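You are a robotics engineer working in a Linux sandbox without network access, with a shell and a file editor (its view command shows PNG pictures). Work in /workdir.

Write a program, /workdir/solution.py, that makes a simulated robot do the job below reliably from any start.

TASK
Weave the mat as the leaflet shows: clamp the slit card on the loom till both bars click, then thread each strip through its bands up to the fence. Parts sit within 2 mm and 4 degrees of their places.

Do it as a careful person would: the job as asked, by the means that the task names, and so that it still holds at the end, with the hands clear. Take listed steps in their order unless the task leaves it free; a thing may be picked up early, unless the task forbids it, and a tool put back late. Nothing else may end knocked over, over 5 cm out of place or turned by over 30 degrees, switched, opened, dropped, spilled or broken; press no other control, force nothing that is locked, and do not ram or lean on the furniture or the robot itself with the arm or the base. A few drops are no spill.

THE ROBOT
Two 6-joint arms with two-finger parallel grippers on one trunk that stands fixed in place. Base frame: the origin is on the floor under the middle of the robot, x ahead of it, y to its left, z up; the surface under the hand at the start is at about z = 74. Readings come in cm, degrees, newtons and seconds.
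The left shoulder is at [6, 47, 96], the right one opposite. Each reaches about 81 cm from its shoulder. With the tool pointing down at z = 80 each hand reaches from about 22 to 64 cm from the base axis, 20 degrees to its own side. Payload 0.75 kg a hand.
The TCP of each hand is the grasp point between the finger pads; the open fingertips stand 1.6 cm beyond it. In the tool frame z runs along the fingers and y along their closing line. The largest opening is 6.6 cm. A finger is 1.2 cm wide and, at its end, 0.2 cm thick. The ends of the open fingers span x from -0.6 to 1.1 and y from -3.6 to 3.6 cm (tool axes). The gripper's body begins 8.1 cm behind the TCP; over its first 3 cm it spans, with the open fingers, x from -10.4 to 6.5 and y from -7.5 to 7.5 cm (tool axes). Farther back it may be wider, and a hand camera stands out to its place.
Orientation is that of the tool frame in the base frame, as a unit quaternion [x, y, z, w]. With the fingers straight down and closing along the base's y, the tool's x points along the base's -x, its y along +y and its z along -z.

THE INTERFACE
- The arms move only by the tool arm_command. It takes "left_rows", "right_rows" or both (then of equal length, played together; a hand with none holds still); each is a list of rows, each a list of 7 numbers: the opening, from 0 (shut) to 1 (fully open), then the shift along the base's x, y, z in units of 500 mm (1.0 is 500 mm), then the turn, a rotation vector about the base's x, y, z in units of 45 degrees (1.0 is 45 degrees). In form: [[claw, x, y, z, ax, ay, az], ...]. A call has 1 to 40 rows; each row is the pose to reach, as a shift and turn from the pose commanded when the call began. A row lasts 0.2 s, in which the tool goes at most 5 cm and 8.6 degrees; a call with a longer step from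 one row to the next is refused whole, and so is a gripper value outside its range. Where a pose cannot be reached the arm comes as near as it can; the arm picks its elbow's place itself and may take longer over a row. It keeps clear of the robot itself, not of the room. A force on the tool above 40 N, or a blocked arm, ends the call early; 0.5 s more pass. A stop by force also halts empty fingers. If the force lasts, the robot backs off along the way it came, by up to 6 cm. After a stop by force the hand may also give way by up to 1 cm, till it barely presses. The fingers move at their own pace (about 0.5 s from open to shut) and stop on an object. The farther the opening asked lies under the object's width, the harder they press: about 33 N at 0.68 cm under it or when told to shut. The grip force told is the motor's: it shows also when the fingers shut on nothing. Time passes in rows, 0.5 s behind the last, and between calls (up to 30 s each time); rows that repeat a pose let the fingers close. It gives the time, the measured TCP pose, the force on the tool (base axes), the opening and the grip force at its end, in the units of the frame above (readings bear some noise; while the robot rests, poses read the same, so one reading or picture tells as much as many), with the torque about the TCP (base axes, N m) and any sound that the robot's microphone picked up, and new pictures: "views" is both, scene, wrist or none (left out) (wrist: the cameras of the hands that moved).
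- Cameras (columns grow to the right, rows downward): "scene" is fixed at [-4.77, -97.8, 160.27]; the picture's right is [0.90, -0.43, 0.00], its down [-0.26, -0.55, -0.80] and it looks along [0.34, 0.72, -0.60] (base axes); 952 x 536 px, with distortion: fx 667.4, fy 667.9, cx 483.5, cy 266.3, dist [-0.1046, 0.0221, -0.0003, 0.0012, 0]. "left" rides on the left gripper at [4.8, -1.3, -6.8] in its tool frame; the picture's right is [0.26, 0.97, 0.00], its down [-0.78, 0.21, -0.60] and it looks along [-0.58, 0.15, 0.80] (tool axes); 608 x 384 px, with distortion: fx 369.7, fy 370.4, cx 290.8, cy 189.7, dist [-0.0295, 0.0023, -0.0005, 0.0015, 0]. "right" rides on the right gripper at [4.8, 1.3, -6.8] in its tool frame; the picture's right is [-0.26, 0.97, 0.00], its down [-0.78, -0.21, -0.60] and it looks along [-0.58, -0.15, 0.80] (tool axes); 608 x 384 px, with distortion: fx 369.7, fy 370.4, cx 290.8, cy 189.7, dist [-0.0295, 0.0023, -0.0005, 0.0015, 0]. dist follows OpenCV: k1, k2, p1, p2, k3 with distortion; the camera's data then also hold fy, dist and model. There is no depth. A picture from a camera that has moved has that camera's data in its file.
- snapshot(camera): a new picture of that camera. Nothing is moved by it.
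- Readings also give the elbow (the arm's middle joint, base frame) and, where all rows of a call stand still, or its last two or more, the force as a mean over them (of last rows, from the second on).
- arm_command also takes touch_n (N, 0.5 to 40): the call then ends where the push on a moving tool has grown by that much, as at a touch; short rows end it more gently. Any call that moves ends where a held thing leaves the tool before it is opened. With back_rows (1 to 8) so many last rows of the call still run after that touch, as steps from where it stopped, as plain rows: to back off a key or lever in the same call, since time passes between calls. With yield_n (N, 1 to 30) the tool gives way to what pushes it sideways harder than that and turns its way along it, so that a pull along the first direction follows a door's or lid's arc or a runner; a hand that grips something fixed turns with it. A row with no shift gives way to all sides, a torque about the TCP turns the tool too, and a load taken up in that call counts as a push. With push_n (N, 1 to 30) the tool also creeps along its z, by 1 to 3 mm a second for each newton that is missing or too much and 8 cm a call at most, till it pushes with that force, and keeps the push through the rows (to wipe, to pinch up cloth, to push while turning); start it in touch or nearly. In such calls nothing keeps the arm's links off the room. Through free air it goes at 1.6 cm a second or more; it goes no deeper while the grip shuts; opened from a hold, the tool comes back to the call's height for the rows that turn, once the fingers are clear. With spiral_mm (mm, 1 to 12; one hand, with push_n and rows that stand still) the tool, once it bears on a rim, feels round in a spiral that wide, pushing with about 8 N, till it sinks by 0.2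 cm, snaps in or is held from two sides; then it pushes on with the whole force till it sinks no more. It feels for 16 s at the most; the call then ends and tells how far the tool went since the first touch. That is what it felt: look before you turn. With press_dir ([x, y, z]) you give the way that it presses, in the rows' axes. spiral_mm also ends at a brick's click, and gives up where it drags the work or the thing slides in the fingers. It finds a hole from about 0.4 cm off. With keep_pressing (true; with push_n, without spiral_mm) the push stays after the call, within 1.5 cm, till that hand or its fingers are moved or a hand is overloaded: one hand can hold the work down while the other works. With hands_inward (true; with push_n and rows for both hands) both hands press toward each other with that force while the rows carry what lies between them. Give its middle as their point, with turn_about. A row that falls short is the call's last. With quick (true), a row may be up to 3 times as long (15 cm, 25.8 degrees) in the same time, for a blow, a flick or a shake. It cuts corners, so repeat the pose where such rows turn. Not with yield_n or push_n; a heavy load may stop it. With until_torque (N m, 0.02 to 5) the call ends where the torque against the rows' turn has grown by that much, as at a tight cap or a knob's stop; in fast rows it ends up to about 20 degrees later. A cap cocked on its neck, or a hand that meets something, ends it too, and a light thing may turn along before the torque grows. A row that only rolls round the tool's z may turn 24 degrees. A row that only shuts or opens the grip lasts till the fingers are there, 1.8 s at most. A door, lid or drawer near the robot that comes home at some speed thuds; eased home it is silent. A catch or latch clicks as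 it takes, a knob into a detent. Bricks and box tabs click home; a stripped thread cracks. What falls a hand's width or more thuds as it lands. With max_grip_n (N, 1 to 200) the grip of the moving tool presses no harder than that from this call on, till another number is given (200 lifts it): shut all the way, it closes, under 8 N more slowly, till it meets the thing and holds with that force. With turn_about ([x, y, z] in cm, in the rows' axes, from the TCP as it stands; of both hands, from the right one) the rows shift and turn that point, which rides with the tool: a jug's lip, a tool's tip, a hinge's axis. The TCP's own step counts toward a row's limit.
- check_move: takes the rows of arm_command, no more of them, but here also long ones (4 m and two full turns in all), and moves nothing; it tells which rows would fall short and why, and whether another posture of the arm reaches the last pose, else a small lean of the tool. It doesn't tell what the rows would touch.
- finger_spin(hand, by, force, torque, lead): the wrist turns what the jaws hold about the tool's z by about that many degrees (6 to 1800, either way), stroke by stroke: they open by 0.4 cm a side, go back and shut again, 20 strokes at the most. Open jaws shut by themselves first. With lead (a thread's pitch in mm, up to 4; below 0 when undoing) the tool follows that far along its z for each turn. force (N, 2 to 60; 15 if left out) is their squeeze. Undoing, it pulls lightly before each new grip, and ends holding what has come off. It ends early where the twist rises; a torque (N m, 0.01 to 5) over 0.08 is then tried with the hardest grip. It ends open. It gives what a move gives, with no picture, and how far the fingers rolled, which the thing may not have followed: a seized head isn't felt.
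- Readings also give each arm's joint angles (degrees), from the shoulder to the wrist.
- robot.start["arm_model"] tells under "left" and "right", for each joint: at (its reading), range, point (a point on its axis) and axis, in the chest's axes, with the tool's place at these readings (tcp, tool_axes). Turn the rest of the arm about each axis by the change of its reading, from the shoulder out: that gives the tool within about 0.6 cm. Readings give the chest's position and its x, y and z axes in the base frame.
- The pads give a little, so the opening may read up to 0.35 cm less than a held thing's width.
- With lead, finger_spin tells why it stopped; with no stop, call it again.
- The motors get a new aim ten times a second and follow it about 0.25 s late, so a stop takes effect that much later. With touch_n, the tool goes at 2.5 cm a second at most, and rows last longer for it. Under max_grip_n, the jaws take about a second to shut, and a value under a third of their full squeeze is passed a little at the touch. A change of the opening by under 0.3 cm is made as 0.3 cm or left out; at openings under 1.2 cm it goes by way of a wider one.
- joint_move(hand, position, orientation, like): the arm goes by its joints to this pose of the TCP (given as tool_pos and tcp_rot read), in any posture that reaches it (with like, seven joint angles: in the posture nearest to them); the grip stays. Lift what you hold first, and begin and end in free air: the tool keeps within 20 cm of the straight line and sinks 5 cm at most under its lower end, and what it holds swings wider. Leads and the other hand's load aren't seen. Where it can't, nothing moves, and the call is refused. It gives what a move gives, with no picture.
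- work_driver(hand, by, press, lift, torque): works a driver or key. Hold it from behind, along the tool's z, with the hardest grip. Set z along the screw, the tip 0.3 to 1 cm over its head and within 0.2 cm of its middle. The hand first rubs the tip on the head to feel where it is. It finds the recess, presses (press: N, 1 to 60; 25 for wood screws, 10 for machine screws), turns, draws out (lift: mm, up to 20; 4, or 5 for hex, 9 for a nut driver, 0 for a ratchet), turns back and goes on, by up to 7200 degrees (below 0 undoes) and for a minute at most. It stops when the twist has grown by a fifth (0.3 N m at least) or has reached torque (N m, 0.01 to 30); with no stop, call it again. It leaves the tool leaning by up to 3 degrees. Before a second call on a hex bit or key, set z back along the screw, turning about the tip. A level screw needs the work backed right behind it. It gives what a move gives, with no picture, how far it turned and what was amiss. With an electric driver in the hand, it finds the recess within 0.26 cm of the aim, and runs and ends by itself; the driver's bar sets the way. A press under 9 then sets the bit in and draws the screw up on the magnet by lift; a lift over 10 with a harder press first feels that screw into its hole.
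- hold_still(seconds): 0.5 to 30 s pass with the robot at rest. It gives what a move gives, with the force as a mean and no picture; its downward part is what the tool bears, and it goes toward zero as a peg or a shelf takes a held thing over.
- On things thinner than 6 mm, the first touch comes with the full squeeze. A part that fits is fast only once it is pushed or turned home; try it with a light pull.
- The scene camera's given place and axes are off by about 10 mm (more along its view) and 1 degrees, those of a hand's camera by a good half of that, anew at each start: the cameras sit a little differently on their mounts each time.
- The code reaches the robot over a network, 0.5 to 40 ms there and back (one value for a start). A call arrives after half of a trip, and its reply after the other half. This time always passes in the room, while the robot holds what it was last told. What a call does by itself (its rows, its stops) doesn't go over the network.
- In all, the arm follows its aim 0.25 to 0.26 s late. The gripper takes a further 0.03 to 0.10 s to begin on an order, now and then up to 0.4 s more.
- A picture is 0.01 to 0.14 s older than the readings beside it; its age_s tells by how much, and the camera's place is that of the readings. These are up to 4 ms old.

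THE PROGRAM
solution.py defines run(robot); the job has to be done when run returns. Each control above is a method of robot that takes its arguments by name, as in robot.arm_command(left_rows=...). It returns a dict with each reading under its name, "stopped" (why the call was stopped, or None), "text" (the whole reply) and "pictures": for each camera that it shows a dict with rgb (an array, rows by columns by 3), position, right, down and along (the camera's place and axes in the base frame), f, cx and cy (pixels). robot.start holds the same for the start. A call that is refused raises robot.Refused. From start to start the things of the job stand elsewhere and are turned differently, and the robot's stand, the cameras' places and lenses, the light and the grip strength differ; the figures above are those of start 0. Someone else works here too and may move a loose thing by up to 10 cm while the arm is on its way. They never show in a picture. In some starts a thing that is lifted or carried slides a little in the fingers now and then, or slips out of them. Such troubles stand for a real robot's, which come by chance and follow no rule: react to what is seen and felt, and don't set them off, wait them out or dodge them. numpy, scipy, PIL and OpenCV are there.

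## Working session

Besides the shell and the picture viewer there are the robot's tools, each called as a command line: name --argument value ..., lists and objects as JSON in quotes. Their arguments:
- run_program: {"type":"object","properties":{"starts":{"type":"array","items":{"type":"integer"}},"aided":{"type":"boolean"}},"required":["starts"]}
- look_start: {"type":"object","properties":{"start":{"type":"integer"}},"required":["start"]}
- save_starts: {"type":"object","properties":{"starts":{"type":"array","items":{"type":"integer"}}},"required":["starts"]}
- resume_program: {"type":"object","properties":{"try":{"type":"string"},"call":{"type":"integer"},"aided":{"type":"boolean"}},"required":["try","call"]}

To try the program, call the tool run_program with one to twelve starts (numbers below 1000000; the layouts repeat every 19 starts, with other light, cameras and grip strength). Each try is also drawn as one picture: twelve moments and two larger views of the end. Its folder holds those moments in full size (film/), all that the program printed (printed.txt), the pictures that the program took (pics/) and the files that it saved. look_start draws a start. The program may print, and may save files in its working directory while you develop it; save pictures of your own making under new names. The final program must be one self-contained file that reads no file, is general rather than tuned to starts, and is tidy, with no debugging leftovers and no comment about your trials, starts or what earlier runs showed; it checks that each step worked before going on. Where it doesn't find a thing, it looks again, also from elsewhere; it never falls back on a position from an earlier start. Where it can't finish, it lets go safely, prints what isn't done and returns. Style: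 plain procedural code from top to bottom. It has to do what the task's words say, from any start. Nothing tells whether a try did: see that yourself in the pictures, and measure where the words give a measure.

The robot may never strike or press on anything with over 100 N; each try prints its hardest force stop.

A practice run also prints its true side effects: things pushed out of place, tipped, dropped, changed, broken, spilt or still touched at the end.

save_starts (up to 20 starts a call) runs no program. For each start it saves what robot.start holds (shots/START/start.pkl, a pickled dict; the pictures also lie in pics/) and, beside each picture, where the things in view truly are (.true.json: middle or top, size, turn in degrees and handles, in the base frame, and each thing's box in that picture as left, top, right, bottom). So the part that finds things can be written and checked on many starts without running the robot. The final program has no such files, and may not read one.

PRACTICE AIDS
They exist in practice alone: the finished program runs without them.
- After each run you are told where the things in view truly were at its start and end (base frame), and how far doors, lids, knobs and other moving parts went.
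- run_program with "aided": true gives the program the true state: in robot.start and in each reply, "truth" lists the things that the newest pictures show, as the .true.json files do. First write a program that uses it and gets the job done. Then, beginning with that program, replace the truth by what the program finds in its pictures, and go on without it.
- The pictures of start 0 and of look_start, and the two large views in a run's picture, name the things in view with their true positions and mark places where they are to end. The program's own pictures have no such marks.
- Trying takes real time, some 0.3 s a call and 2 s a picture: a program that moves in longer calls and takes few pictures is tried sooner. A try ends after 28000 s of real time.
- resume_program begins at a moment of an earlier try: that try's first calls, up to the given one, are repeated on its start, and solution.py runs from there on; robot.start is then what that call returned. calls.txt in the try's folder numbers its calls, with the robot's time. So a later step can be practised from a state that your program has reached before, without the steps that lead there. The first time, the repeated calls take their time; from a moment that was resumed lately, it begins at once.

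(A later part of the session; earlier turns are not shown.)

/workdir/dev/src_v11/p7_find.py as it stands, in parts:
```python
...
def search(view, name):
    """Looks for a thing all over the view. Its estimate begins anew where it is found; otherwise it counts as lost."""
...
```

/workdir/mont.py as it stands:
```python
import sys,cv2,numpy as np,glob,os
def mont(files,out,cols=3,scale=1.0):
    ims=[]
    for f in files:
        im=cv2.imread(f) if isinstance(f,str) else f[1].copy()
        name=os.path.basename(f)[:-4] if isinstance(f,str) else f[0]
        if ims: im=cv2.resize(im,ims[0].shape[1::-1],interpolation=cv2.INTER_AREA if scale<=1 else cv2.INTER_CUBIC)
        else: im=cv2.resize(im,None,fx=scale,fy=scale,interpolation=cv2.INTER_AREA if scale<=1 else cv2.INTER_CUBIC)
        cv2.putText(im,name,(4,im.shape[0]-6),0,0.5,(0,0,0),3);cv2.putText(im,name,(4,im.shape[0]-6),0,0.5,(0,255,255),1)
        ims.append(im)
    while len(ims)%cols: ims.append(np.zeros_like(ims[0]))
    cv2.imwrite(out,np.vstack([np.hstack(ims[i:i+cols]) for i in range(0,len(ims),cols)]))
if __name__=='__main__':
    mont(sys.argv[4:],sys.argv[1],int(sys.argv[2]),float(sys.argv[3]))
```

View /workdir/runs/024_start218/film.png

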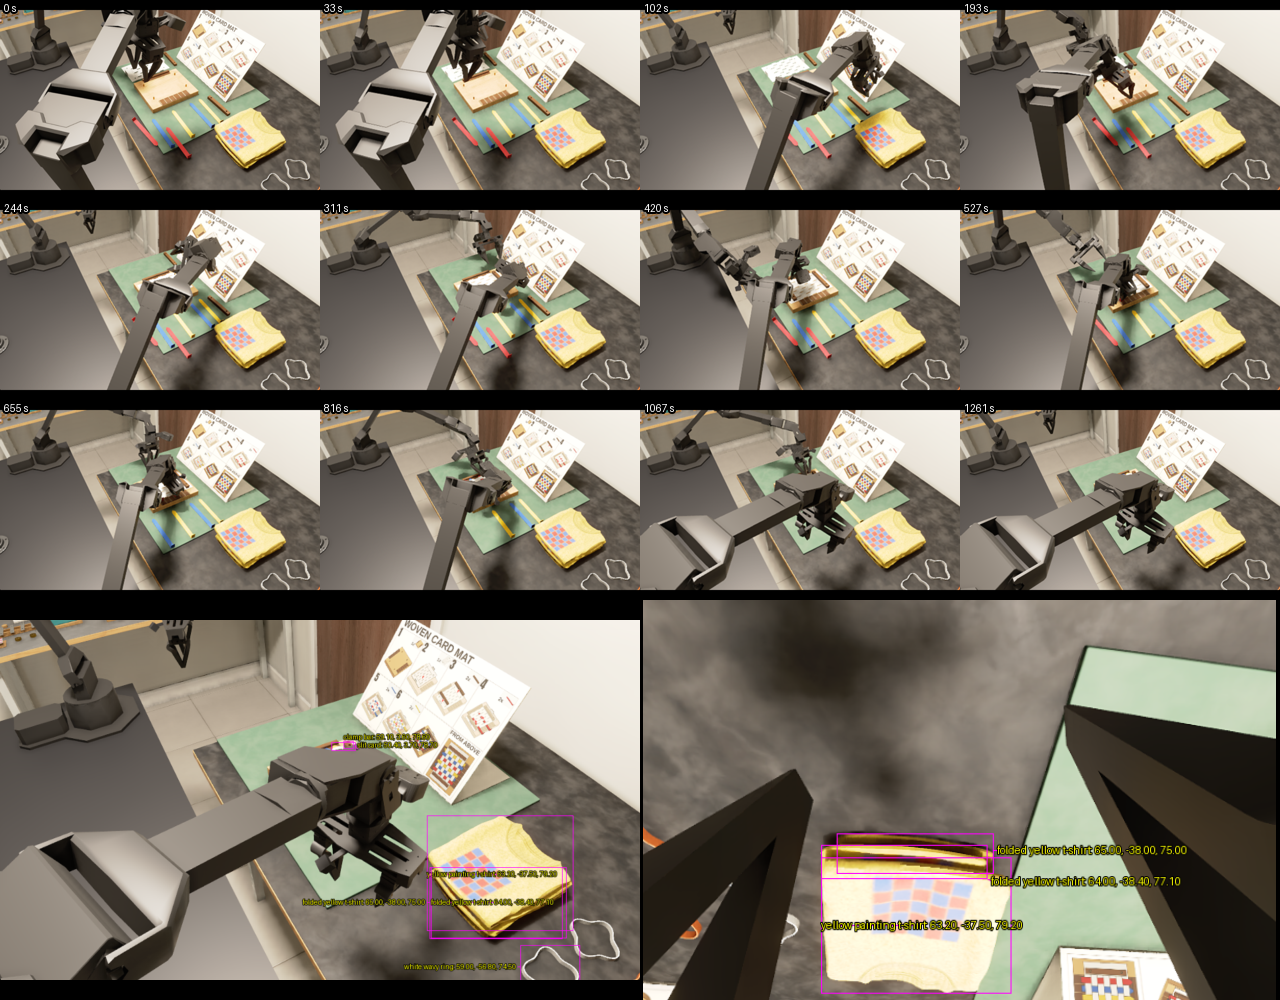

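```bash
cd /workdir && python3 - <<'EOF'
import glob,cv2,re
from mont import mont
ims=[]
for r in sorted(glob.glob('runs/024_start*')):
    f=sorted(glob.glob(r+'/pics/*_left.*g'),key=lambda p:int(re.search(r'/(\d+)_left',p).group(1)))
    ims.append((r[-3:]+' '+f[-1].split('/')[-1],cv2.imread(f[-1])))
mont(ims,'my/a.png',3,1)
EOF
```

```text
(no output)
```

View /workdir/my/a.png

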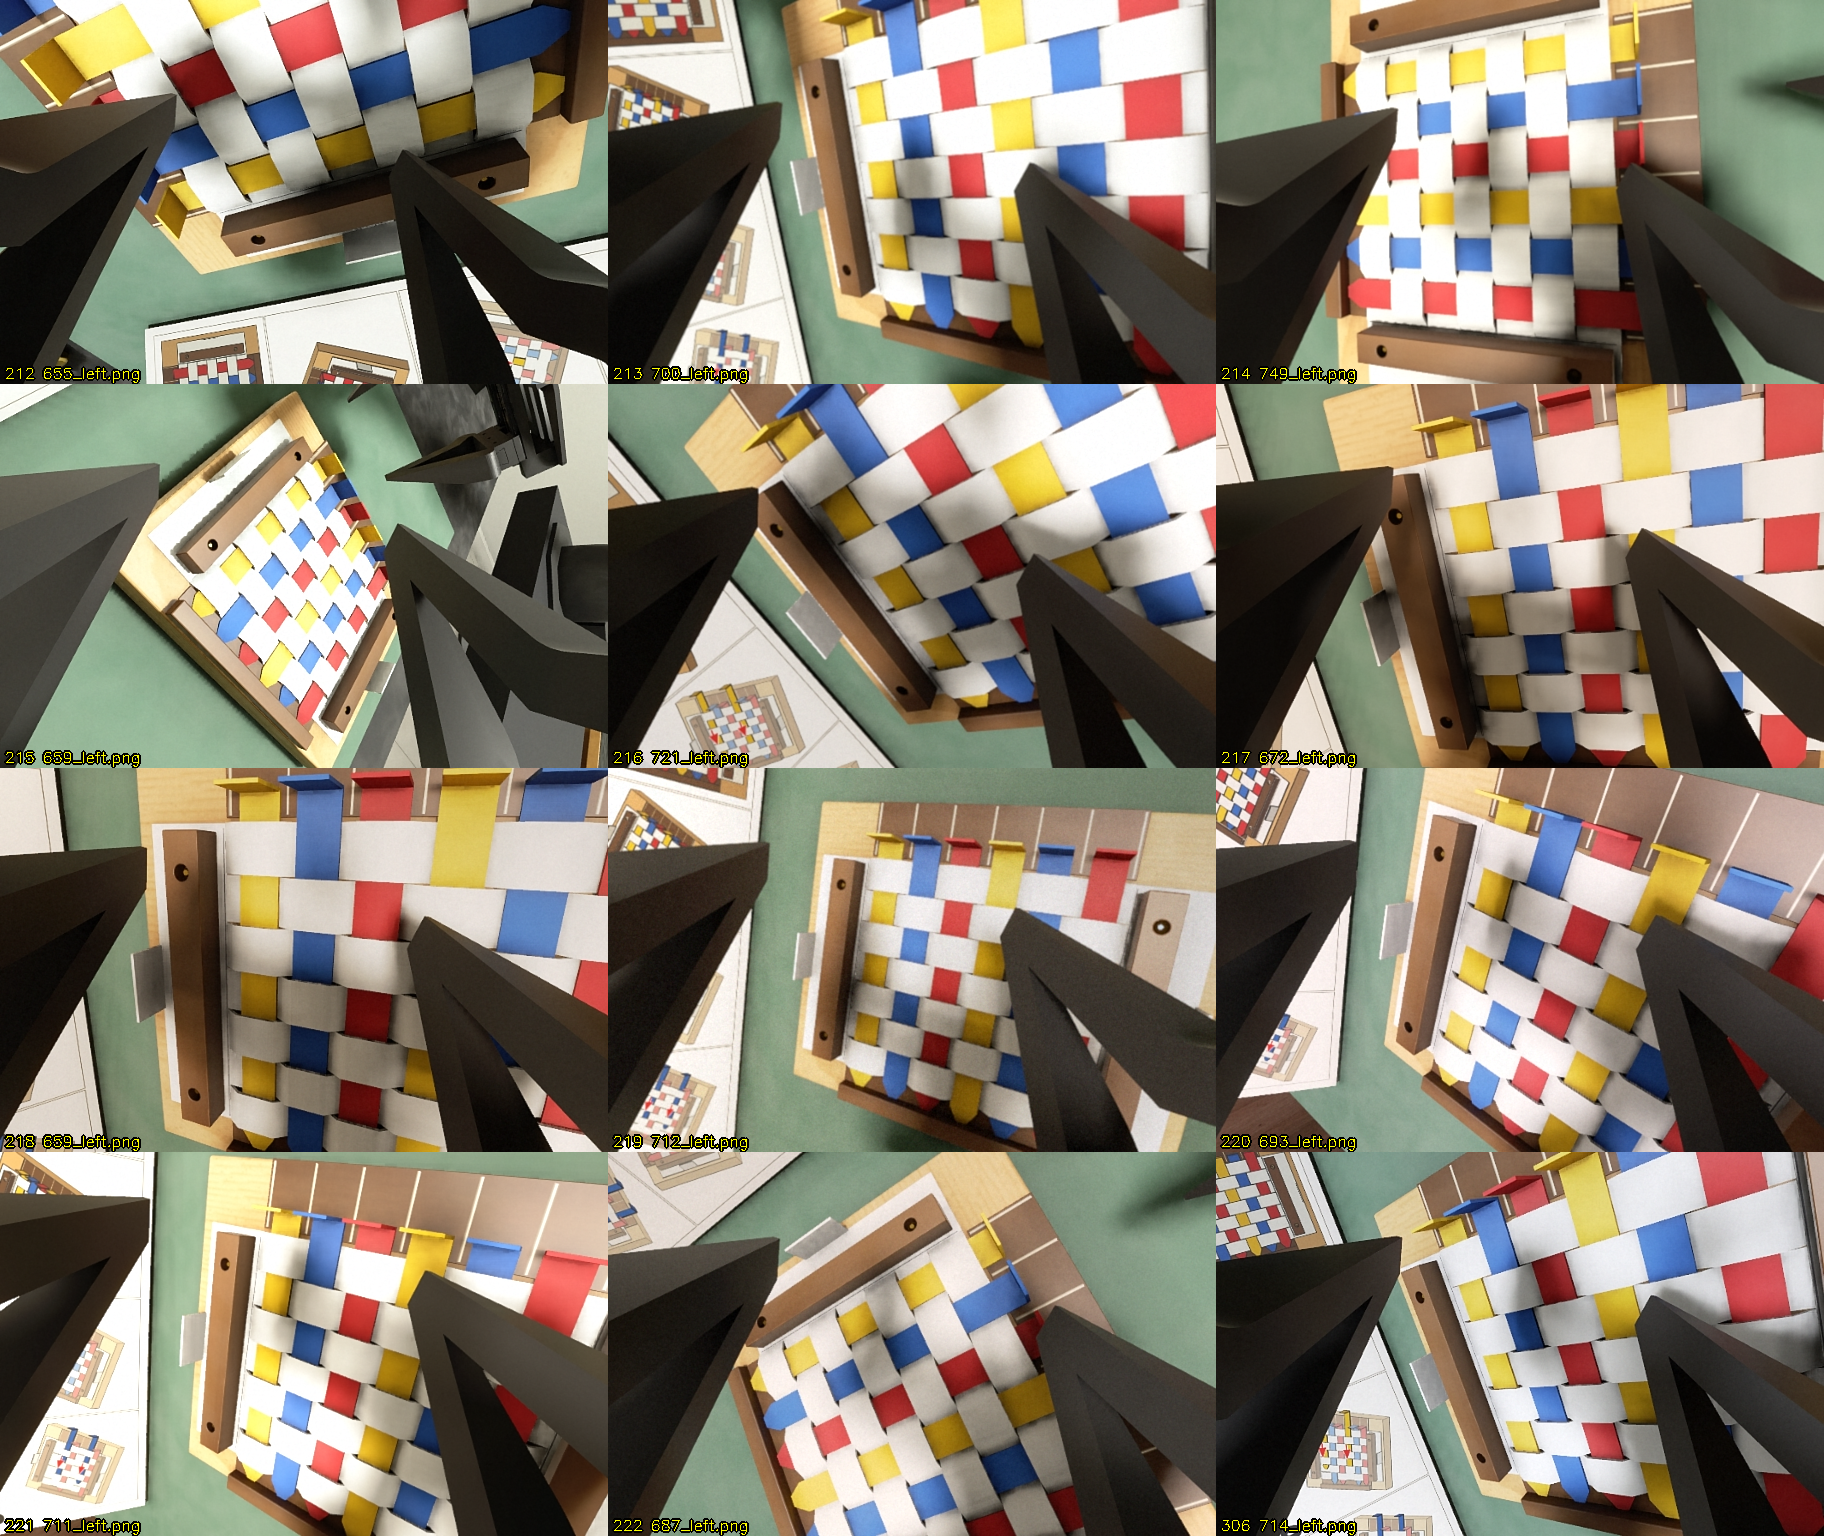

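```bash
cd /workdir && python3 - <<'EOF'
import glob,cv2,re
from mont import mont
ims=[]
num=lambda p:int(re.search(r'/(\d+)_(left|right)',p).group(1))
for s in (218,222):
    f=sorted(glob.glob(f'runs/024_start{s}/pics/*_left.png'),key=num)
    ims+=[(f'{s} {num(p)}',cv2.resize(cv2.imread(p),None,fx=.5,fy=.5)) for p in f[-12:-9]]
f=sorted(glob.glob('runs/024_start213/pics/*_left.png'),key=num)
ims+=[(f'213 {num(p)}',cv2.resize(cv2.imread(p),None,fx=.5,fy=.5)) for p in f[7:31]]
mont(ims,'my/a.png',6,1)
EOF
```

```text
(no output)
```

View /workdir/my/a.png

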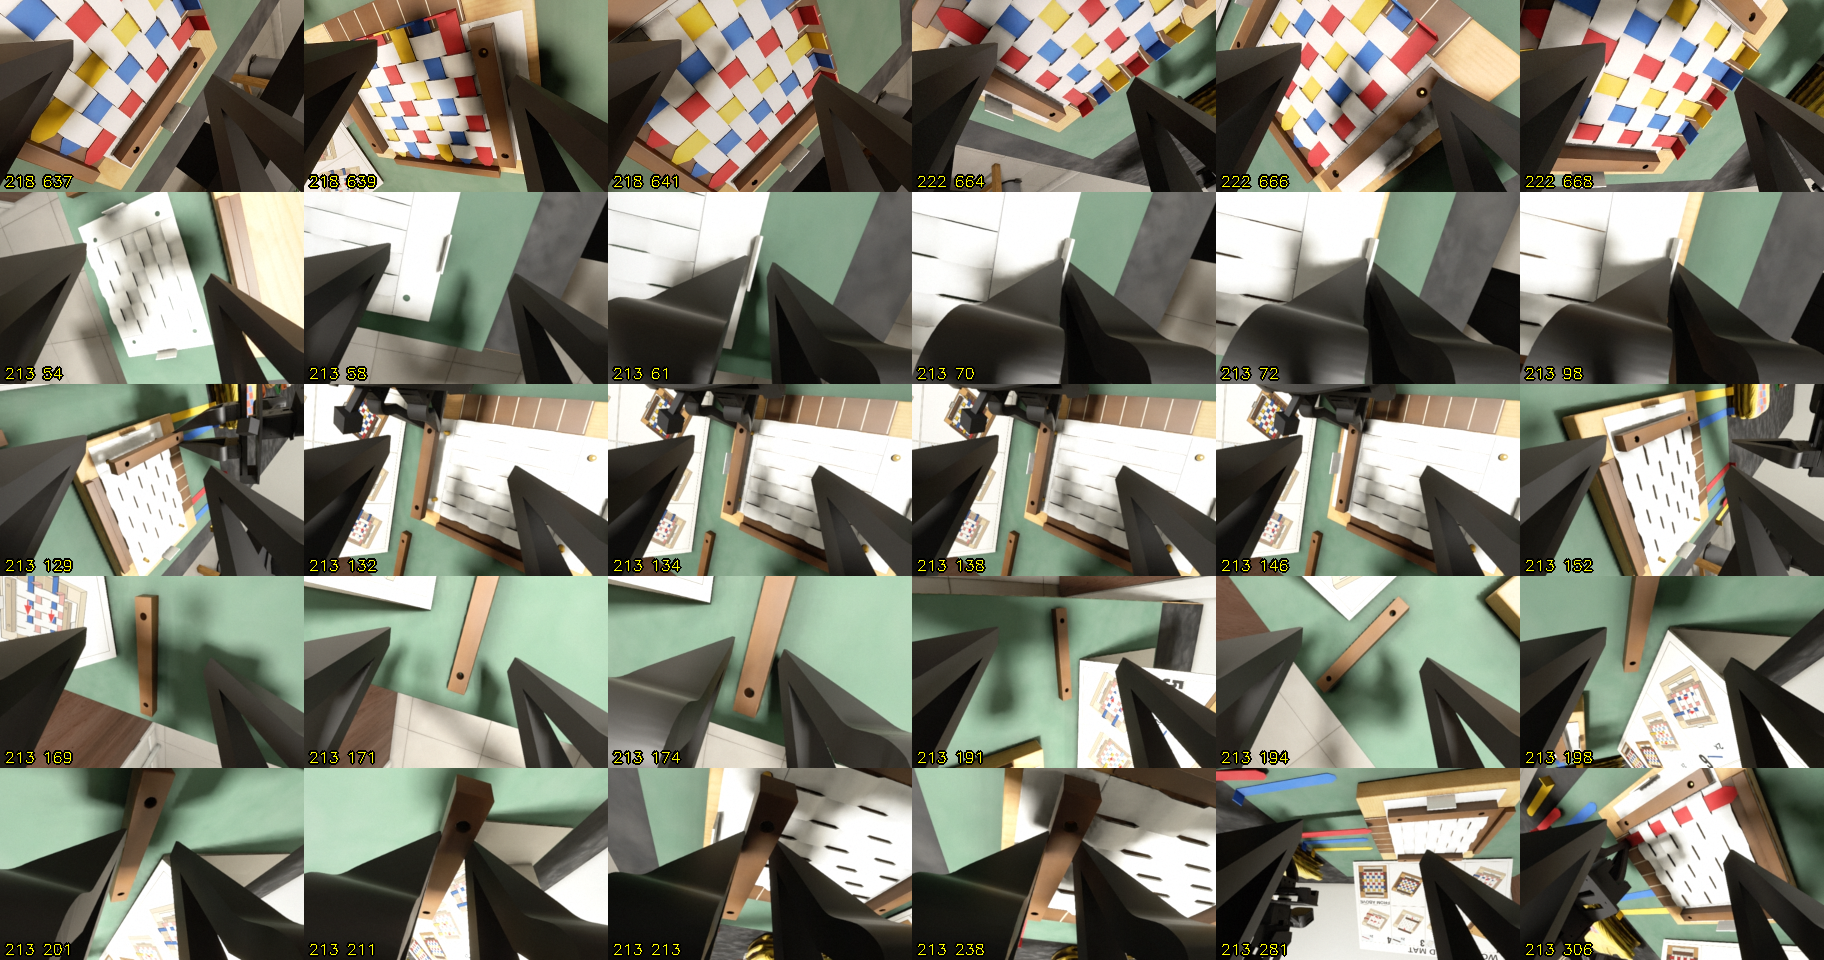

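```bash
cd /workdir; md5sum solution.py
```

```text
527f567adb210471f99e8810d2f73b3a  solution.py
```

run_program --starts '[223,224,225,226,227,228,229,325,344,309,313,319]'

```text
start 223: the program ran to its end; ended at 1294 s after 638 calls; force stops 0; side effects: none; picture: runs/025_start223/film.png
truly, at the start (base frame, cm): slit card middle [45.5, 19.6, 75.9], turned -88.0 degrees; red card strip middle [46.4, -22.6, 75.9], turned -88.0 degrees; blue card strip middle [27.1, -8.6, 75.9], turned -62.0 degrees; yellow card strip middle [56.0, -22.6, 75.9], turned -92.0 degrees; red card strip middle [35.3, -34.4, 75.6], turned 93.0 degrees; blue card strip middle [51.2, -22.6, 75.9], turned -90.0 degrees; yellow card strip middle [41.6, -22.6, 75.9], turned -92.0 degrees; clamp bar middle [61.0, 19.6, 75.6], turned -93.0 degrees; clamp bar middle [61.0, -22.4, 75.6], turned -87.0 degrees; weaving loom middle [45.5, -1.9, 76.9], turned -90.0 degrees; weaving board middle [56.5, -1.4, 74.4], turned -90.0 degrees
truly, at the end (base frame, cm): slit card middle [45.5, -1.3, 78.7], turned -90.0 degrees; red card strip middle [39.5, -1.3, 78.8], turned -90.0 degrees; blue card strip middle [49.1, -1.3, 78.8], turned -90.0 degrees; yellow card strip middle [51.5, -1.3, 78.8], turned -90.0 degrees; red card strip middle [46.7, -1.3, 78.8], turned -90.0 degrees; blue card strip middle [41.9, -1.3, 78.8], turned -90.0 degrees; yellow card strip middle [44.3, -1.3, 78.8], turned -90.0 degrees; clamp bar middle [36.9, -1.4, 78.6], turned -90.0 degrees; clamp bar middle [54.1, -1.4, 78.6], turned -90.0 degrees; yellow painting t-shirt middle [58.2, -42.5, 79.2], its own corners (two of the hem, then the upper outer ends) [[69.2, -40.0, 79.5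], [68.9, -47.5, 78.9], [61.0, -49.2, 79.1], [61.2, -36.2, 79.2]], the middle of its top edge [69.3, -42.3, 79.1], 28% lying open; folded yellow t-shirt middle [59.0, -43.4, 77.1], turned -89.0 degrees; folded yellow t-shirt middle [60.0, -43.0, 75.0], turned -91.0 degrees; white wavy ring middle [54.0, -61.8, 74.5], turned -38.0 degrees
The mat is woven.

start 224: the program ran to its end; ended at 1376 s after 658 calls; force stops 0; side effects: none; picture: runs/025_start224/film.png
truly, at the start (base frame, cm): slit card middle [50.5, 14.6, 75.9], turned -88.0 degrees; red card strip middle [51.4, -27.6, 75.9], turned -88.0 degrees; blue card strip middle [34.7, -28.4, 75.9], turned 96.0 degrees; yellow card strip middle [61.0, -27.6, 75.9], turned -92.0 degrees; red card strip middle [41.8, -27.6, 75.9], turned -88.0 degrees; blue card strip middle [29.0, -26.6, 75.0], turned 89.0 degrees; yellow card strip middle [46.6, -27.6, 75.9], turned -92.0 degrees; clamp bar middle [69.9, 20.4, 75.6], turned -157.0 degrees; clamp bar middle [66.0, -27.4, 75.6], turned -87.0 degrees; weaving loom middle [50.5, -6.9, 76.9], turned -90.0 degrees; weaving board middle [61.5, -6.4, 74.4], turned -90.0 degrees; yellow painting t-shirt middle [63.2, -47.5, 79.2], its own corners (two of the hem, then the upper outer ends) [[74.2, -45.0, 79.5], [73.9, -52.5, 78.9], [66.0, -54.2, 79.1], [66.2, -41.2, 79.2]], the middle of its top edge [74.3, -47.3, 79.1], 28% lying open; folded yellow t-shirt middle [64.0, -48.4, 77.1], turned -89.0 degrees; folded yellow t-shirt middle [65.0, -48.0, 75.0], turned -91.0 degrees
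truly, at the end (base frame, cm): slit card middle [50.6, -6.3, 78.7], turned -90.0 degrees; red card strip middle [44.5, -6.3, 78.8], turned -90.0 degrees; blue card strip middle [46.9, -6.3, 78.8], turned -90.0 degrees; yellow card strip middle [56.6, -6.3, 78.8], turned -90.0 degrees; red card strip middle [51.7, -6.3, 78.8], turned -90.0 degrees; blue card strip middle [54.1, -6.3, 78.8], turned -90.0 degrees; yellow card strip middle [49.4, -6.3, 78.8], turned -90.0 degrees; clamp bar middle [41.9, -6.4, 78.6], turned 90.0 degrees; clamp bar middle [59.1, -6.4, 78.6], turned -90.0 degrees; yellow painting t-shirt middle [63.2, -47.5, 79.2], its own corners (two of the hem, then the upper outer ends) [[74.2, -45.0, 79.5], [73.9, -52.5, 78.9], [66.0, -54.2, 79.1], [66.2, -41.2, 79.1]], the middle of its top edge [74.3, -47.3, 79.1], 28% lying open; folded yellow t-shirt middle [64.0, -48.4, 77.1], turned -89.0 degrees; folded yellow t-shirt middle [65.0, -48.0, 75.0], turned -91.0 degrees; weaving loom middle [50.5, -6.9, 76.9], turned -90.0 degrees
Mishap: the blue 1 has been moved
The mat is woven.

start 225: the program ran to its end; ended at 1220 s after 623 calls; force stops 0; side effects: none; picture: runs/025_start225/film.png
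truly, at the start (base frame, cm): slit card middle [50.5, 24.6, 75.9], turned -88.0 degrees; red card strip middle [51.4, -17.6, 75.9], turned -88.0 degrees; blue card strip middle [30.4, -24.5, 75.0], turned 105.0 degrees; yellow card strip middle [61.0, -17.6, 75.9], turned -92.0 degrees; red card strip middle [41.8, -17.6, 75.9], turned -88.0 degrees; blue card strip middle [56.2, -17.6, 75.9], turned -90.0 degrees; yellow card strip middle [46.6, -17.6, 75.9], turned -92.0 degrees; clamp bar middle [66.0, 24.6, 75.6], turned -93.0 degrees; clamp bar middle [66.0, -17.4, 75.6], turned -87.0 degrees; weaving loom middle [50.5, 3.1, 76.9], turned -90.0 degrees; yellow painting t-shirt middle [63.2, -37.5, 79.2], its own corners (two of the hem, then the upper outer ends) [[74.2, -35.0, 79.5], [73.9, -42.5, 78.9], [66.0, -44.2, 79.1], [66.2, -31.2, 79.2]], the middle of its top edge [74.3, -37.3, 79.1], 28% lying open
truly, at the end (base frame, cm): slit card middle [50.5, 3.7, 78.7], turned -90.0 degrees; red card strip middle [51.8, 3.7, 78.8], turned -90.0 degrees; blue card strip middle [54.2, 3.7, 78.8], turned -90.0 degrees; yellow card strip middle [56.5, 3.7, 78.9], turned -90.0 degrees; red card strip middle [44.6, 3.7, 78.8], turned -90.0 degrees; blue card strip middle [47.0, 3.7, 78.8], turned -90.0 degrees; yellow card strip middle [49.3, 3.7, 78.8], turned -90.0 degrees; clamp bar middle [59.1, 3.6, 78.6], turned -90.0 degrees; yellow painting t-shirt middle [63.2, -37.5, 79.2], its own corners (two of the hem, then the upper outer ends) [[74.2, -35.0, 79.5], [73.9, -42.5, 78.9], [66.0, -44.2, 79.1], [66.2, -31.2, 79.2]], the middle of its top edge [74.3, -37.3, 79.1], 28% lying open; folded yellow t-shirt middle [64.0, -38.4, 77.1], turned -89.0 degrees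; folded yellow t-shirt middle [65.0, -38.0, 75.0], turned -91.0 degrees; white wavy ring middle [59.0, -56.8, 74.5], turned -38.0 degrees
The mat is woven.

start 226: the program ran to its end; ended at 1209 s after 599 calls; force stops 0; side effects: none; picture: runs/025_start226/film.png
truly, at the start (base frame, cm): slit card middle [40.5, 14.6, 75.9], turned -88.0 degrees; red card strip middle [41.4, -27.6, 75.9], turned -88.0 degrees; blue card strip middle [27.0, -27.6, 75.9], turned -90.0 degrees; yellow card strip middle [51.0, -27.6, 75.9], turned -92.0 degrees; red card strip middle [31.8, -27.6, 75.9], turned -88.0 degrees; blue card strip middle [46.2, -27.6, 75.9], turned -90.0 degrees; yellow card strip middle [36.6, -27.6, 75.9], turned -92.0 degrees; clamp bar middle [56.0, 14.6, 75.6], turned -93.0 degrees; clamp bar middle [56.0, -27.4, 75.6], turned -87.0 degrees; weaving loom middle [40.5, -6.9, 76.9], turned -90.0 degrees; yellow painting t-shirt middle [53.2, -47.5, 79.2], its own corners (two of the hem, then the upper outer ends) [[64.2, -45.0, 79.5], [63.9, -52.5, 78.9], [56.0, -54.2, 79.1], [56.2, -41.2, 79.2]], the middle of its top edge [64.3, -47.3, 79.1], 28% lying open; folded yellow t-shirt middle [54.0, -48.4, 77.1], turned -89.0 degrees; weaving board middle [51.5, -6.4, 74.4], turned -90.0 degrees; folded yellow t-shirt middle [55.0, -48.0, 75.0], turned -91.0 degrees
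truly, at the end (base frame, cm): slit card middle [40.5, -6.3, 78.7], turned -90.0 degrees; red card strip middle [34.6, -6.3, 78.8], turned -90.0 degrees; blue card strip middle [44.1, -6.3, 78.8], turned -90.0 degrees; yellow card strip middle [46.5, -6.4, 78.9], turned -90.0 degrees; red card strip middle [41.8, -6.3, 78.8], turned -90.0 degrees; blue card strip middle [37.0, -6.3, 78.8], turned -90.0 degrees; yellow card strip middle [39.4, -6.3, 78.8], turned -90.0 degrees; clamp bar middle [31.9, -6.4, 78.6], turned -90.0 degrees; clamp bar middle [49.1, -6.4, 78.6], turned -90.0 degrees; yellow painting t-shirt middle [53.2, -47.5, 79.2], its own corners (two of the hem, then the upper outer ends) [[64.2, -45.0, 79.5], [63.9, -52.5, 78.9], [56.0, -54.2, 79.1], [56.2, -41.2, 79.2]], the middle of its top edge [64.3, -47.3, 79.1], 28% lying open; folded yellow t-shirt middle [54.0, -48.4, 77.1], turned -89.0 degrees; folded yellow t-shirt middle [55.0, -48.0, 75.0], turned -91.0 degrees; weaving loom middle [40.5, -6.9, 76.9], turned -90.0 degrees; white wavy ring middle [49.0, -66.8, 74.5], turned -38.0 degrees; weaving board middle [51.5, -6.4, 74.4], turned -90.0 degrees
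The mat is woven.

start 227: the program ran to its end; ended at 1286 s after 637 calls; force stops 0; side effects: none; picture: runs/025_start227/film.png
truly, at the start (base frame, cm): slit card middle [40.5, 14.6, 75.9], turned -88.0 degrees; red card strip middle [41.4, -27.6, 75.9], turned -88.0 degrees; blue card strip middle [27.0, -27.6, 75.9], turned -90.0 degrees; yellow card strip middle [51.0, -27.6, 75.9], turned -92.0 degrees; red card strip middle [31.8, -27.6, 75.9], turned -88.0 degrees; blue card strip middle [46.2, -27.6, 75.9], turned -90.0 degrees; yellow card strip middle [36.6, -27.6, 75.9], turned -92.0 degrees; clamp bar middle [56.0, 14.6, 75.6], turned -93.0 degrees; clamp bar middle [56.0, -27.4, 75.6], turned -87.0 degrees; weaving loom middle [40.5, -6.9, 76.9], turned -90.0 degrees; weaving board middle [51.5, -6.4, 74.4], turned -90.0 degrees; yellow painting t-shirt middle [53.2, -47.5, 79.2], its own corners (two of the hem, then the upper outer ends) [[64.2, -45.0, 79.5], [63.9, -52.5, 78.9], [56.0, -54.2, 79.1], [56.2, -41.2, 79.2]], the middle of its top edge [64.3, -47.3, 79.1], 28% lying open; folded yellow t-shirt middle [54.0, -48.4, 77.1], turned -89.0 degrees; folded yellow t-shirt middle [55.0, -48.0, 75.0], turned -91.0 degrees; mat leaflet middle [69.9, -6.4, 88.2], turned -90.0 degrees
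truly, at the end (base frame, cm): slit card middle [40.5, -6.3, 78.7], turned -90.0 degrees; red card strip middle [41.7, -6.3, 78.8], turned -90.0 degrees; blue card strip middle [36.9, -6.3, 78.8], turned -90.0 degrees; yellow card strip middle [46.5, -6.3, 78.8], turned -90.0 degrees; red card strip middle [34.5, -6.3, 78.8], turned -90.0 degrees; blue card strip middle [44.1, -6.3, 78.8], turned -90.0 degrees; yellow card strip middle [39.3, -6.3, 78.8], turned -90.0 degrees; clamp bar middle [31.9, -6.4, 78.6], turned -90.0 degrees; clamp bar middle [49.1, -6.4, 78.6], turned 90.0 degrees; yellow painting t-shirt middle [53.2, -47.5, 79.2], its own corners (two of the hem, then the upper outer ends) [[64.2, -45.0, 79.5], [63.9, -52.5, 78.9], [56.0, -54.2, 79.1], [56.2, -41.2, 79.2]], the middle of its top edge [64.3, -47.3, 79.1], 28% lying open; folded yellow t-shirt middle [54.0, -48.4, 77.1], turned -89.0 degrees; folded yellow t-shirt middle [55.0, -48.0, 75.0], turned -91.0 degrees; weaving loom middle [40.5, -6.9, 76.9], turned -90.0 degrees; white wavy ring middle [49.0, -66.8, 74.5], turned -38.0 degrees; weaving board middle [51.5, -6.4, 74.4], turned -90.0 degrees
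The mat is woven.

start 228: the program ran to its end; ended at 1369 s after 670 calls; force stops 0; side effects: none; picture: runs/025_start228/film.png
truly, at the start (base frame, cm): slit card middle [45.5, 24.6, 75.9], turned -88.0 degrees; red card strip middle [46.4, -17.6, 75.9], turned -88.0 degrees; blue card strip middle [29.1, -10.4, 75.9], turned 91.0 degrees; yellow card strip middle [56.0, -17.6, 75.9], turned -92.0 degrees; red card strip middle [30.5, -28.4, 75.7], turned 91.0 degrees; blue card strip middle [51.2, -17.6, 75.9], turned -90.0 degrees; yellow card strip middle [41.6, -17.6, 75.9], turned -92.0 degrees; clamp bar middle [61.0, 24.6, 75.6], turned -93.0 degrees; clamp bar middle [65.2, -22.8, 75.6], turned 8.0 degrees; weaving loom middle [45.5, 3.1, 76.9], turned -90.0 degrees; weaving board middle [56.5, 3.6, 74.4], turned -90.0 degrees
truly, at the end (base frame, cm): slit card middle [45.5, 3.7, 78.7], turned -90.0 degrees; red card strip middle [39.5, 3.6, 78.8], turned -90.0 degrees; blue card strip middle [49.1, 3.6, 78.8], turned -90.0 degrees; yellow card strip middle [51.5, 3.7, 78.8], turned -90.0 degrees; red card strip middle [46.8, 3.6, 78.8], turned -90.0 degrees; blue card strip middle [41.9, 3.6, 78.8], turned -90.0 degrees; yellow card strip middle [44.4, 3.7, 78.8], turned -90.0 degrees; clamp bar middle [54.1, 3.6, 78.6], turned -90.0 degrees; clamp bar middle [36.9, 3.6, 78.6], turned 90.0 degrees; yellow painting t-shirt middle [58.2, -37.5, 79.2], its own corners (two of the hem, then the upper outer ends) [[69.2, -35.0, 79.5], [68.9, -42.5, 78.9], [61.0, -44.2, 79.1], [61.2, -31.2, 79.2]], the middle of its top edge [69.3, -37.3, 79.1], 28% lying open; folded yellow t-shirt middle [59.0, -38.4, 77.1],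 turned -89.0 degrees; folded yellow t-shirt middle [60.0, -38.0, 75.0], turned -91.0 degrees; white wavy ring middle [54.0, -56.8, 74.5], turned -38.0 degrees; weaving loom middle [45.5, 3.1, 76.9], turned -90.0 degrees
Mishap: the card is not in the fingers
The mat is woven.

start 229: the program ran to its end; ended at 1376 s after 689 calls; force stops 0; side effects: none; picture: runs/025_start229/film.png
truly, at the start (base frame, cm): slit card middle [45.5, 19.6, 75.9], turned -88.0 degrees; red card strip middle [46.4, -22.6, 75.9], turned -88.0 degrees; blue card strip middle [29.0, -10.7, 75.9], turned 91.0 degrees; yellow card strip middle [56.0, -22.6, 75.9], turned -92.0 degrees; red card strip middle [36.8, -22.6, 75.9], turned -88.0 degrees; blue card strip middle [51.2, -22.6, 75.9], turned -90.0 degrees; yellow card strip middle [41.6, -22.6, 75.9], turned -92.0 degrees; clamp bar middle [61.0, 19.6, 75.6], turned -93.0 degrees; clamp bar middle [61.0, -22.4, 75.6], turned -87.0 degrees; weaving loom middle [45.5, -1.9, 76.9], turned -90.0 degrees; yellow painting t-shirt middle [58.2, -42.5, 79.2], its own corners (two of the hem, then the upper outer ends) [[69.2, -40.0, 79.5], [68.9, -47.5, 78.9], [61.0, -49.2, 79.1], [61.2, -36.2, 79.2]], the middle of its top edge [69.3, -42.3, 79.1], 28% lying open; folded yellow t-shirt middle [59.0, -43.4, 77.1], turned -89.0 degrees; folded yellow t-shirt middle [60.0, -43.0, 75.0], turned -91.0 degrees; weaving board middle [56.5, -1.4, 74.4], turned -90.0 degrees; white wavy ring middle [54.0, -61.8, 74.5], turned -38.0 degrees; mat leaflet middle [74.9, -1.4, 88.2], turned -90.0 degrees
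truly, at the end (base frame, cm): slit card middle [45.6, -1.3, 78.7], turned -90.0 degrees; red card strip middle [39.6, -1.3, 78.8], turned -90.0 degrees; blue card strip middle [49.1, -1.3, 78.8], turned -90.0 degrees; yellow card strip middle [51.5, -1.3, 78.8], turned -90.0 degrees; red card strip middle [46.7, -1.3, 78.8], turned -90.0 degrees; blue card strip middle [41.9, -1.3, 78.8], turned -90.0 degrees; yellow card strip middle [44.4, -1.3, 78.8], turned -90.0 degrees; clamp bar middle [54.1, -1.4, 78.6], turned -90.0 degrees; yellow painting t-shirt middle [58.2, -42.5, 79.2], its own corners (two of the hem, then the upper outer ends) [[69.2, -40.0, 79.5], [68.9, -47.5, 78.9], [61.0, -49.2, 79.1], [61.2, -36.2, 79.2]], the middle of its top edge [69.3, -42.3, 79.1], 28% lying open; folded yellow t-shirt middle [59.0, -43.4, 77.1], turned -89.0 degrees; folded yellow t-shirt middle [60.0, -43.0, 75.0], turned -91.0 degrees; white wavy ring middle [54.0, -61.8, 74.5], turned -38.0 degrees; weaving loom middle [45.5, -1.9, 76.9], turned -90.0 degrees
Mishap: the card has been moved
The mat is woven.

start 325: the program ran to its end; ended at 1333 s after 688 calls; force stops 0; side effects: none; picture: runs/025_start325/film.png
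truly, at the start (base frame, cm): slit card middle [55.5, 19.6, 75.9], turned -88.0 degrees; red card strip middle [56.4, -22.6, 75.9], turned -88.0 degrees; blue card strip middle [42.0, -22.6, 75.9], turned -90.0 degrees; yellow card strip middle [66.0, -22.6, 75.9], turned -92.0 degrees; red card strip middle [46.8, -22.6, 75.9], turned -88.0 degrees; blue card strip middle [61.2, -22.6, 75.9], turned -90.0 degrees; yellow card strip middle [34.7, -16.6, 75.0], turned 100.0 degrees; clamp bar middle [71.0, 19.6, 75.6], turned -93.0 degrees; clamp bar middle [71.0, -22.4, 75.6], turned -87.0 degrees; weaving loom middle [55.5, -1.9, 76.9], turned -90.0 degrees; weaving board middle [66.5, -1.4, 74.4], turned -90.0 degrees
truly, at the end (base frame, cm): slit card middle [55.4, -1.3, 78.7], turned -90.0 degrees; red card strip middle [56.7, -1.4, 78.8], turned -90.0 degrees; blue card strip middle [51.9, -1.3, 78.8], turned -90.0 degrees; yellow card strip middle [61.5, -1.4, 78.8], turned -90.0 degrees; red card strip middle [49.4, -1.3, 78.8], turned -90.0 degrees; blue card strip middle [59.0, -1.4, 78.8], turned -90.0 degrees; yellow card strip middle [54.2, -1.4, 78.8], turned -90.0 degrees; clamp bar middle [64.1, -1.4, 78.6], turned -90.0 degrees; clamp bar middle [46.9, -1.4, 78.6], turned -90.0 degrees; yellow painting t-shirt middle [68.2, -42.5, 79.2], its own corners (two of the hem, then the upper outer ends) [[79.2, -40.0, 79.5], [78.9, -47.5, 78.9], [71.0, -49.2, 79.1], [71.3, -36.2, 79.2]], the middle of its top edge [79.3, -42.3, 79.1], 28% lying open
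The mat is woven.

start 344: the program ran to its end; ended at 1318 s after 655 calls; force stops 0; side effects: none; picture: runs/025_start344/film.png
truly, at the start (base frame, cm): slit card middle [55.5, 19.6, 75.9], turned -88.0 degrees; red card strip middle [56.4, -22.6, 75.9], turned -88.0 degrees; blue card strip middle [42.0, -22.6, 75.9], turned -90.0 degrees; yellow card strip middle [66.0, -22.6, 75.9], turned -92.0 degrees; red card strip middle [46.8, -22.6, 75.9], turned -88.0 degrees; blue card strip middle [61.2, -22.6, 75.9], turned -90.0 degrees; yellow card strip middle [34.7, -16.7, 75.0], turned 100.0 degrees; clamp bar middle [71.0, 19.6, 75.6], turned -93.0 degrees; clamp bar middle [71.0, -22.4, 75.6], turned -87.0 degrees; weaving loom middle [55.5, -1.9, 76.9], turned -90.0 degrees; yellow painting t-shirt middle [68.2, -42.5, 79.2], its own corners (two of the hem, then the upper outer ends) [[79.2, -40.0, 79.5], [78.9, -47.5, 78.9], [71.0, -49.2, 79.1], [71.2, -36.2, 79.2]], the middle of its top edge [79.3, -42.3, 79.1], 28% lying open; folded yellow t-shirt middle [69.0, -43.4, 77.1], turned -89.0 degrees; folded yellow t-shirt middle [70.0, -43.0, 75.0], turned -91.0 degrees; weaving board middle [66.5, -1.4, 74.4], turned -90.0 degrees; white wavy ring middle [64.0, -61.8, 74.5], turned -38.0 degrees
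truly, at the end (base frame, cm): slit card middle [55.5, -1.4, 78.7], turned -90.0 degrees; red card strip middle [49.4, -1.3, 78.8], turned -90.0 degrees; blue card strip middle [59.0, -1.4, 78.8], turned -90.0 degrees; yellow card strip middle [61.4, -1.4, 78.9], turned -90.0 degrees; red card strip middle [56.7, -1.4, 78.8], turned -90.0 degrees; blue card strip middle [51.9, -1.4, 78.8], turned -90.0 degrees; yellow card strip middle [54.3, -1.4, 78.8], turned -90.0 degrees; clamp bar middle [64.1, -1.4, 78.6], turned 90.0 degrees; clamp bar middle [46.9, -1.4, 78.6], turned -90.0 degrees; yellow painting t-shirt middle [68.2, -42.5, 79.2], its own corners (two of the hem, then the upper outer ends) [[79.2, -40.0, 79.5], [78.9, -47.5, 78.9], [71.0, -49.2, 79.1], [71.2, -36.2, 79.2]], the middle of its top edge [79.3, -42.3, 79.1], 28% lying open
The mat is woven.

start 309: the program ran to its end; ended at 1593 s after 777 calls; force stops 0; side effects: none; picture: runs/025_start309/film.png
truly, at the start (base frame, cm): slit card middle [51.5, 28.6, 75.9], turned 91.0 degrees; red card strip middle [51.4, -12.6, 75.9], turned -88.0 degrees; blue card strip middle [29.0, -20.6, 75.0], turned -87.0 degrees; yellow card strip middle [61.0, -12.6, 75.9], turned -92.0 degrees; red card strip middle [31.5, 2.3, 75.7], turned -105.0 degrees; blue card strip middle [39.2, -17.3, 75.9], turned 92.0 degrees; yellow card strip middle [46.6, -12.6, 75.9], turned -92.0 degrees; clamp bar middle [66.0, 29.6, 75.6], turned -93.0 degrees; clamp bar middle [66.0, -12.4, 75.6], turned -87.0 degrees; weaving loom middle [50.5, 8.1, 76.9], turned -90.0 degrees; yellow painting t-shirt middle [63.2, -32.5, 79.2], its own corners (two of the hem, then the upper outer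 ends) [[74.2, -30.0, 79.5], [73.9, -37.5, 78.9], [66.0, -39.2, 79.1], [66.2, -26.2, 79.2]], the middle of its top edge [74.3, -32.3, 79.1], 28% lying open; folded yellow t-shirt middle [64.0, -33.4, 77.1], turned -89.0 degrees; folded yellow t-shirt middle [65.0, -33.0, 75.0], turned -91.0 degrees; weaving board middle [61.5, 8.6, 74.4], turned -90.0 degrees
truly, at the end (base frame, cm): slit card middle [50.5, 8.8, 78.7], turned -90.0 degrees; red card strip middle [44.4, 8.7, 78.8], turned -90.0 degrees; blue card strip middle [54.1, 8.8, 78.8], turned -90.0 degrees; yellow card strip middle [56.5, 8.8, 78.8], turned -90.0 degrees; red card strip middle [51.7, 8.8, 78.8], turned -90.0 degrees; blue card strip middle [46.9, 8.7, 78.8], turned -90.0 degrees; yellow card strip middle [49.3, 8.7, 78.8], turned -90.0 degrees; clamp bar middle [59.1, 8.7, 78.6], turned -90.0 degrees; clamp bar middle [41.9, 8.7, 78.6], turned -90.0 degrees; yellow painting t-shirt middle [63.2, -32.5, 79.2], its own corners (two of the hem, then the upper outer ends) [[74.2, -30.0, 79.5], [73.9, -37.5, 78.9], [66.0, -39.2, 79.1], [66.2, -26.2, 79.2]], the middle of its top edge [74.3, -32.3, 79.1], 28% lying open; white wavy ring middle [59.0, -51.8, 74.5], turned -38.0 degrees; folded yellow t-shirt middle [64.0, -33.4, 77.1], turned -89.0 degrees; weaving loom middle [50.5, 8.2, 76.9], turned -90.0 degrees; folded yellow t-shirt middle [65.0, -33.0, 75.0], turned -91.0 degrees
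Mishap: the left arm was stopped: stopped in row 8 (left hand): the held thing left the tool; the commanded pose is now the measured one
Mishap: the red 2 does not go through its bands
The mat is woven.

start 313: the program ran to its end; ended at 1337 s after 665 calls; force stops 0; side effects: none; picture: runs/025_start313/film.png
truly, at the start (base frame, cm): slit card middle [50.5, 24.6, 75.9], turned -88.0 degrees; red card strip middle [31.1, -13.8, 75.5], turned 97.0 degrees; blue card strip middle [37.0, -17.6, 75.9], turned -90.0 degrees; yellow card strip middle [61.0, -17.6, 75.9], turned -92.0 degrees; red card strip middle [39.9, -24.4, 75.9], turned -90.0 degrees; blue card strip middle [56.2, -17.6, 75.9], turned -90.0 degrees; yellow card strip middle [46.6, -17.6, 75.9], turned -92.0 degrees; clamp bar middle [66.0, 24.6, 75.6], turned -93.0 degrees; clamp bar middle [66.0, -17.4, 75.6], turned -87.0 degrees; weaving loom middle [50.5, 3.1, 76.9], turned -90.0 degrees; yellow painting t-shirt middle [63.2, -37.5, 79.2], its own corners (two of the hem, then the upper outer ends) [[74.2, -35.0, 79.5], [73.9, -42.5, 78.9], [66.0, -44.2, 79.1], [66.2, -31.2, 79.2]], the middle of its top edge [74.3, -37.3, 79.1], 28% lying open; weaving board middle [61.5, 3.6, 74.4], turned -90.0 degrees; folded yellow t-shirt middle [64.0, -38.4, 77.1], turned -89.0 degrees; folded yellow t-shirt middle [65.0, -38.0, 75.0], turned -91.0 degrees
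truly, at the end (base frame, cm): slit card middle [50.5, 3.7, 78.7], turned -90.0 degrees; red card strip middle [51.7, 3.7, 78.8], turned -90.0 degrees; blue card strip middle [54.1, 3.7, 78.8], turned -90.0 degrees; yellow card strip middle [56.5, 3.7, 78.8], turned -90.0 degrees; red card strip middle [44.4, 3.7, 78.8], turned -90.0 degrees; blue card strip middle [46.9, 3.7, 78.8], turned -90.0 degrees; yellow card strip middle [49.3, 3.7, 78.8], turned -90.0 degrees; clamp bar middle [59.1, 3.6, 78.6], turned -90.0 degrees; clamp bar middle [41.9, 3.6, 78.6], turned -90.0 degrees; yellow painting t-shirt middle [63.2, -37.5, 79.2], its own corners (two of the hem, then the upper outer ends) [[74.2, -35.0, 79.5], [73.9, -42.5, 78.9], [66.0, -44.2, 79.1], [66.2, -31.2, 79.2]], the middle of its top edge [74.3, -37.3, 79.1], 28% lying open; folded yellow t-shirt middle [64.0, -38.4, 77.1], turned -89.0 degrees; folded yellow t-shirt middle [65.0, -38.0, 75.0], turned -91.0 degrees; white wavy ring middle [59.0, -56.8, 74.5], turned -38.0 degrees
The mat is woven.

start 319: the program ran to its end; ended at 1323 s after 641 calls; force stops 0; side effects: none; picture: runs/025_start319/film.png
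truly, at the start (base frame, cm): slit card middle [50.5, 14.6, 75.9], turned -88.0 degrees; red card strip middle [51.4, -27.6, 75.9], turned -88.0 degrees; blue card strip middle [34.7, -28.4, 75.9], turned 96.0 degrees; yellow card strip middle [61.0, -27.6, 75.9], turned -92.0 degrees; red card strip middle [41.8, -27.6, 75.9], turned -88.0 degrees; blue card strip middle [29.0, -26.6, 75.0], turned 89.0 degrees; yellow card strip middle [46.6, -27.6, 75.9], turned -92.0 degrees; clamp bar middle [69.9, 20.4, 75.6], turned -157.0 degrees; clamp bar middle [66.0, -27.4, 75.6], turned -87.0 degrees; weaving loom middle [50.5, -6.9, 76.9], turned -90.0 degrees; weaving board middle [61.5, -6.4, 74.4], turned -90.0 degrees; yellow painting t-shirt middle [63.2, -47.5, 79.2], its own corners (two of the hem, then the upper outer ends) [[74.2, -45.0, 79.5], [73.9, -52.5, 78.9], [66.0, -54.2, 79.1], [66.2, -41.2, 79.2]], the middle of its top edge [74.3, -47.3, 79.1], 28% lying open; folded yellow t-shirt middle [64.0, -48.4, 77.1], turned -89.0 degrees; folded yellow t-shirt middle [65.0, -48.0, 75.0], turned -91.0 degrees
truly, at the end (base frame, cm): slit card middle [50.6, -6.3, 78.7], turned -90.0 degrees; red card strip middle [44.5, -6.3, 78.8], turned -90.0 degrees; blue card strip middle [46.9, -6.3, 78.8], turned -90.0 degrees; yellow card strip middle [56.6, -6.3, 78.8], turned -90.0 degrees; red card strip middle [51.7, -6.3, 78.8], turned -90.0 degrees; blue card strip middle [54.1, -6.3, 78.8], turned -90.0 degrees; yellow card strip middle [49.3, -6.3, 78.8], turned -90.0 degrees; clamp bar middle [41.9, -6.4, 78.6], turned 90.0 degrees; clamp bar middle [59.1, -6.4, 78.6], turned -90.0 degrees; yellow painting t-shirt middle [63.2, -47.5, 79.2], its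 own corners (two of the hem, then the upper outer ends) [[74.2, -45.0, 79.5], [73.9, -52.5, 78.9], [66.0, -54.2, 79.1], [66.2, -41.2, 79.2]], the middle of its top edge [74.3, -47.3, 79.1], 28% lying open; folded yellow t-shirt middle [64.0, -48.4, 77.1], turned -89.0 degrees; folded yellow t-shirt middle [65.0, -48.0, 75.0], turned -91.0 degrees; weaving loom middle [50.5, -6.9, 76.9], turned -90.0 degrees
The mat is woven.
```

```bash
cd /workdir; python3 - <<'EOF'
import glob,cv2,re
from mont import mont
ims=[]
num=lambda p:int(re.search(r'/(\d+)_(left|right)',p).group(1))
small=lambda p:cv2.resize(cv2.imread(p),None,fx=.5,fy=.5,interpolation=cv2.INTER_AREA)
for r in sorted(glob.glob('runs/025_start*')):
    f=sorted(glob.glob(r+'/pics/*_left.png'),key=num)
    ims+=[(f'{r[-3:]} {num(p)}',small(p)) for p in (f[-11],f[-7],f[-1])]
mont(ims,'my/a.png',6,1)
ims=[]
for s,a,b in ((228,6,18),(309,6,30)):
    f=sorted(glob.glob(f'runs/025_start{s}/pics/*_left.png'),key=num)
    ims+=[(f'{s} {num(p)}',small(p)) for p in f[a:b]]
mont(ims,'my/b.png',6,1)
EOF
md5sum solution.py dev/final_v11.py runs/025_start319/solution.py; grep -n "^import\|^from\|open(" solution.py
```

```text
527f567adb210471f99e8810d2f73b3a  solution.py
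527f567adb210471f99e8810d2f73b3a  dev/final_v11.py
527f567adb210471f99e8810d2f73b3a  runs/025_start319/solution.py
5:import cv2
6:import numpy as np
7:from scipy.spatial.transform import Rotation
```

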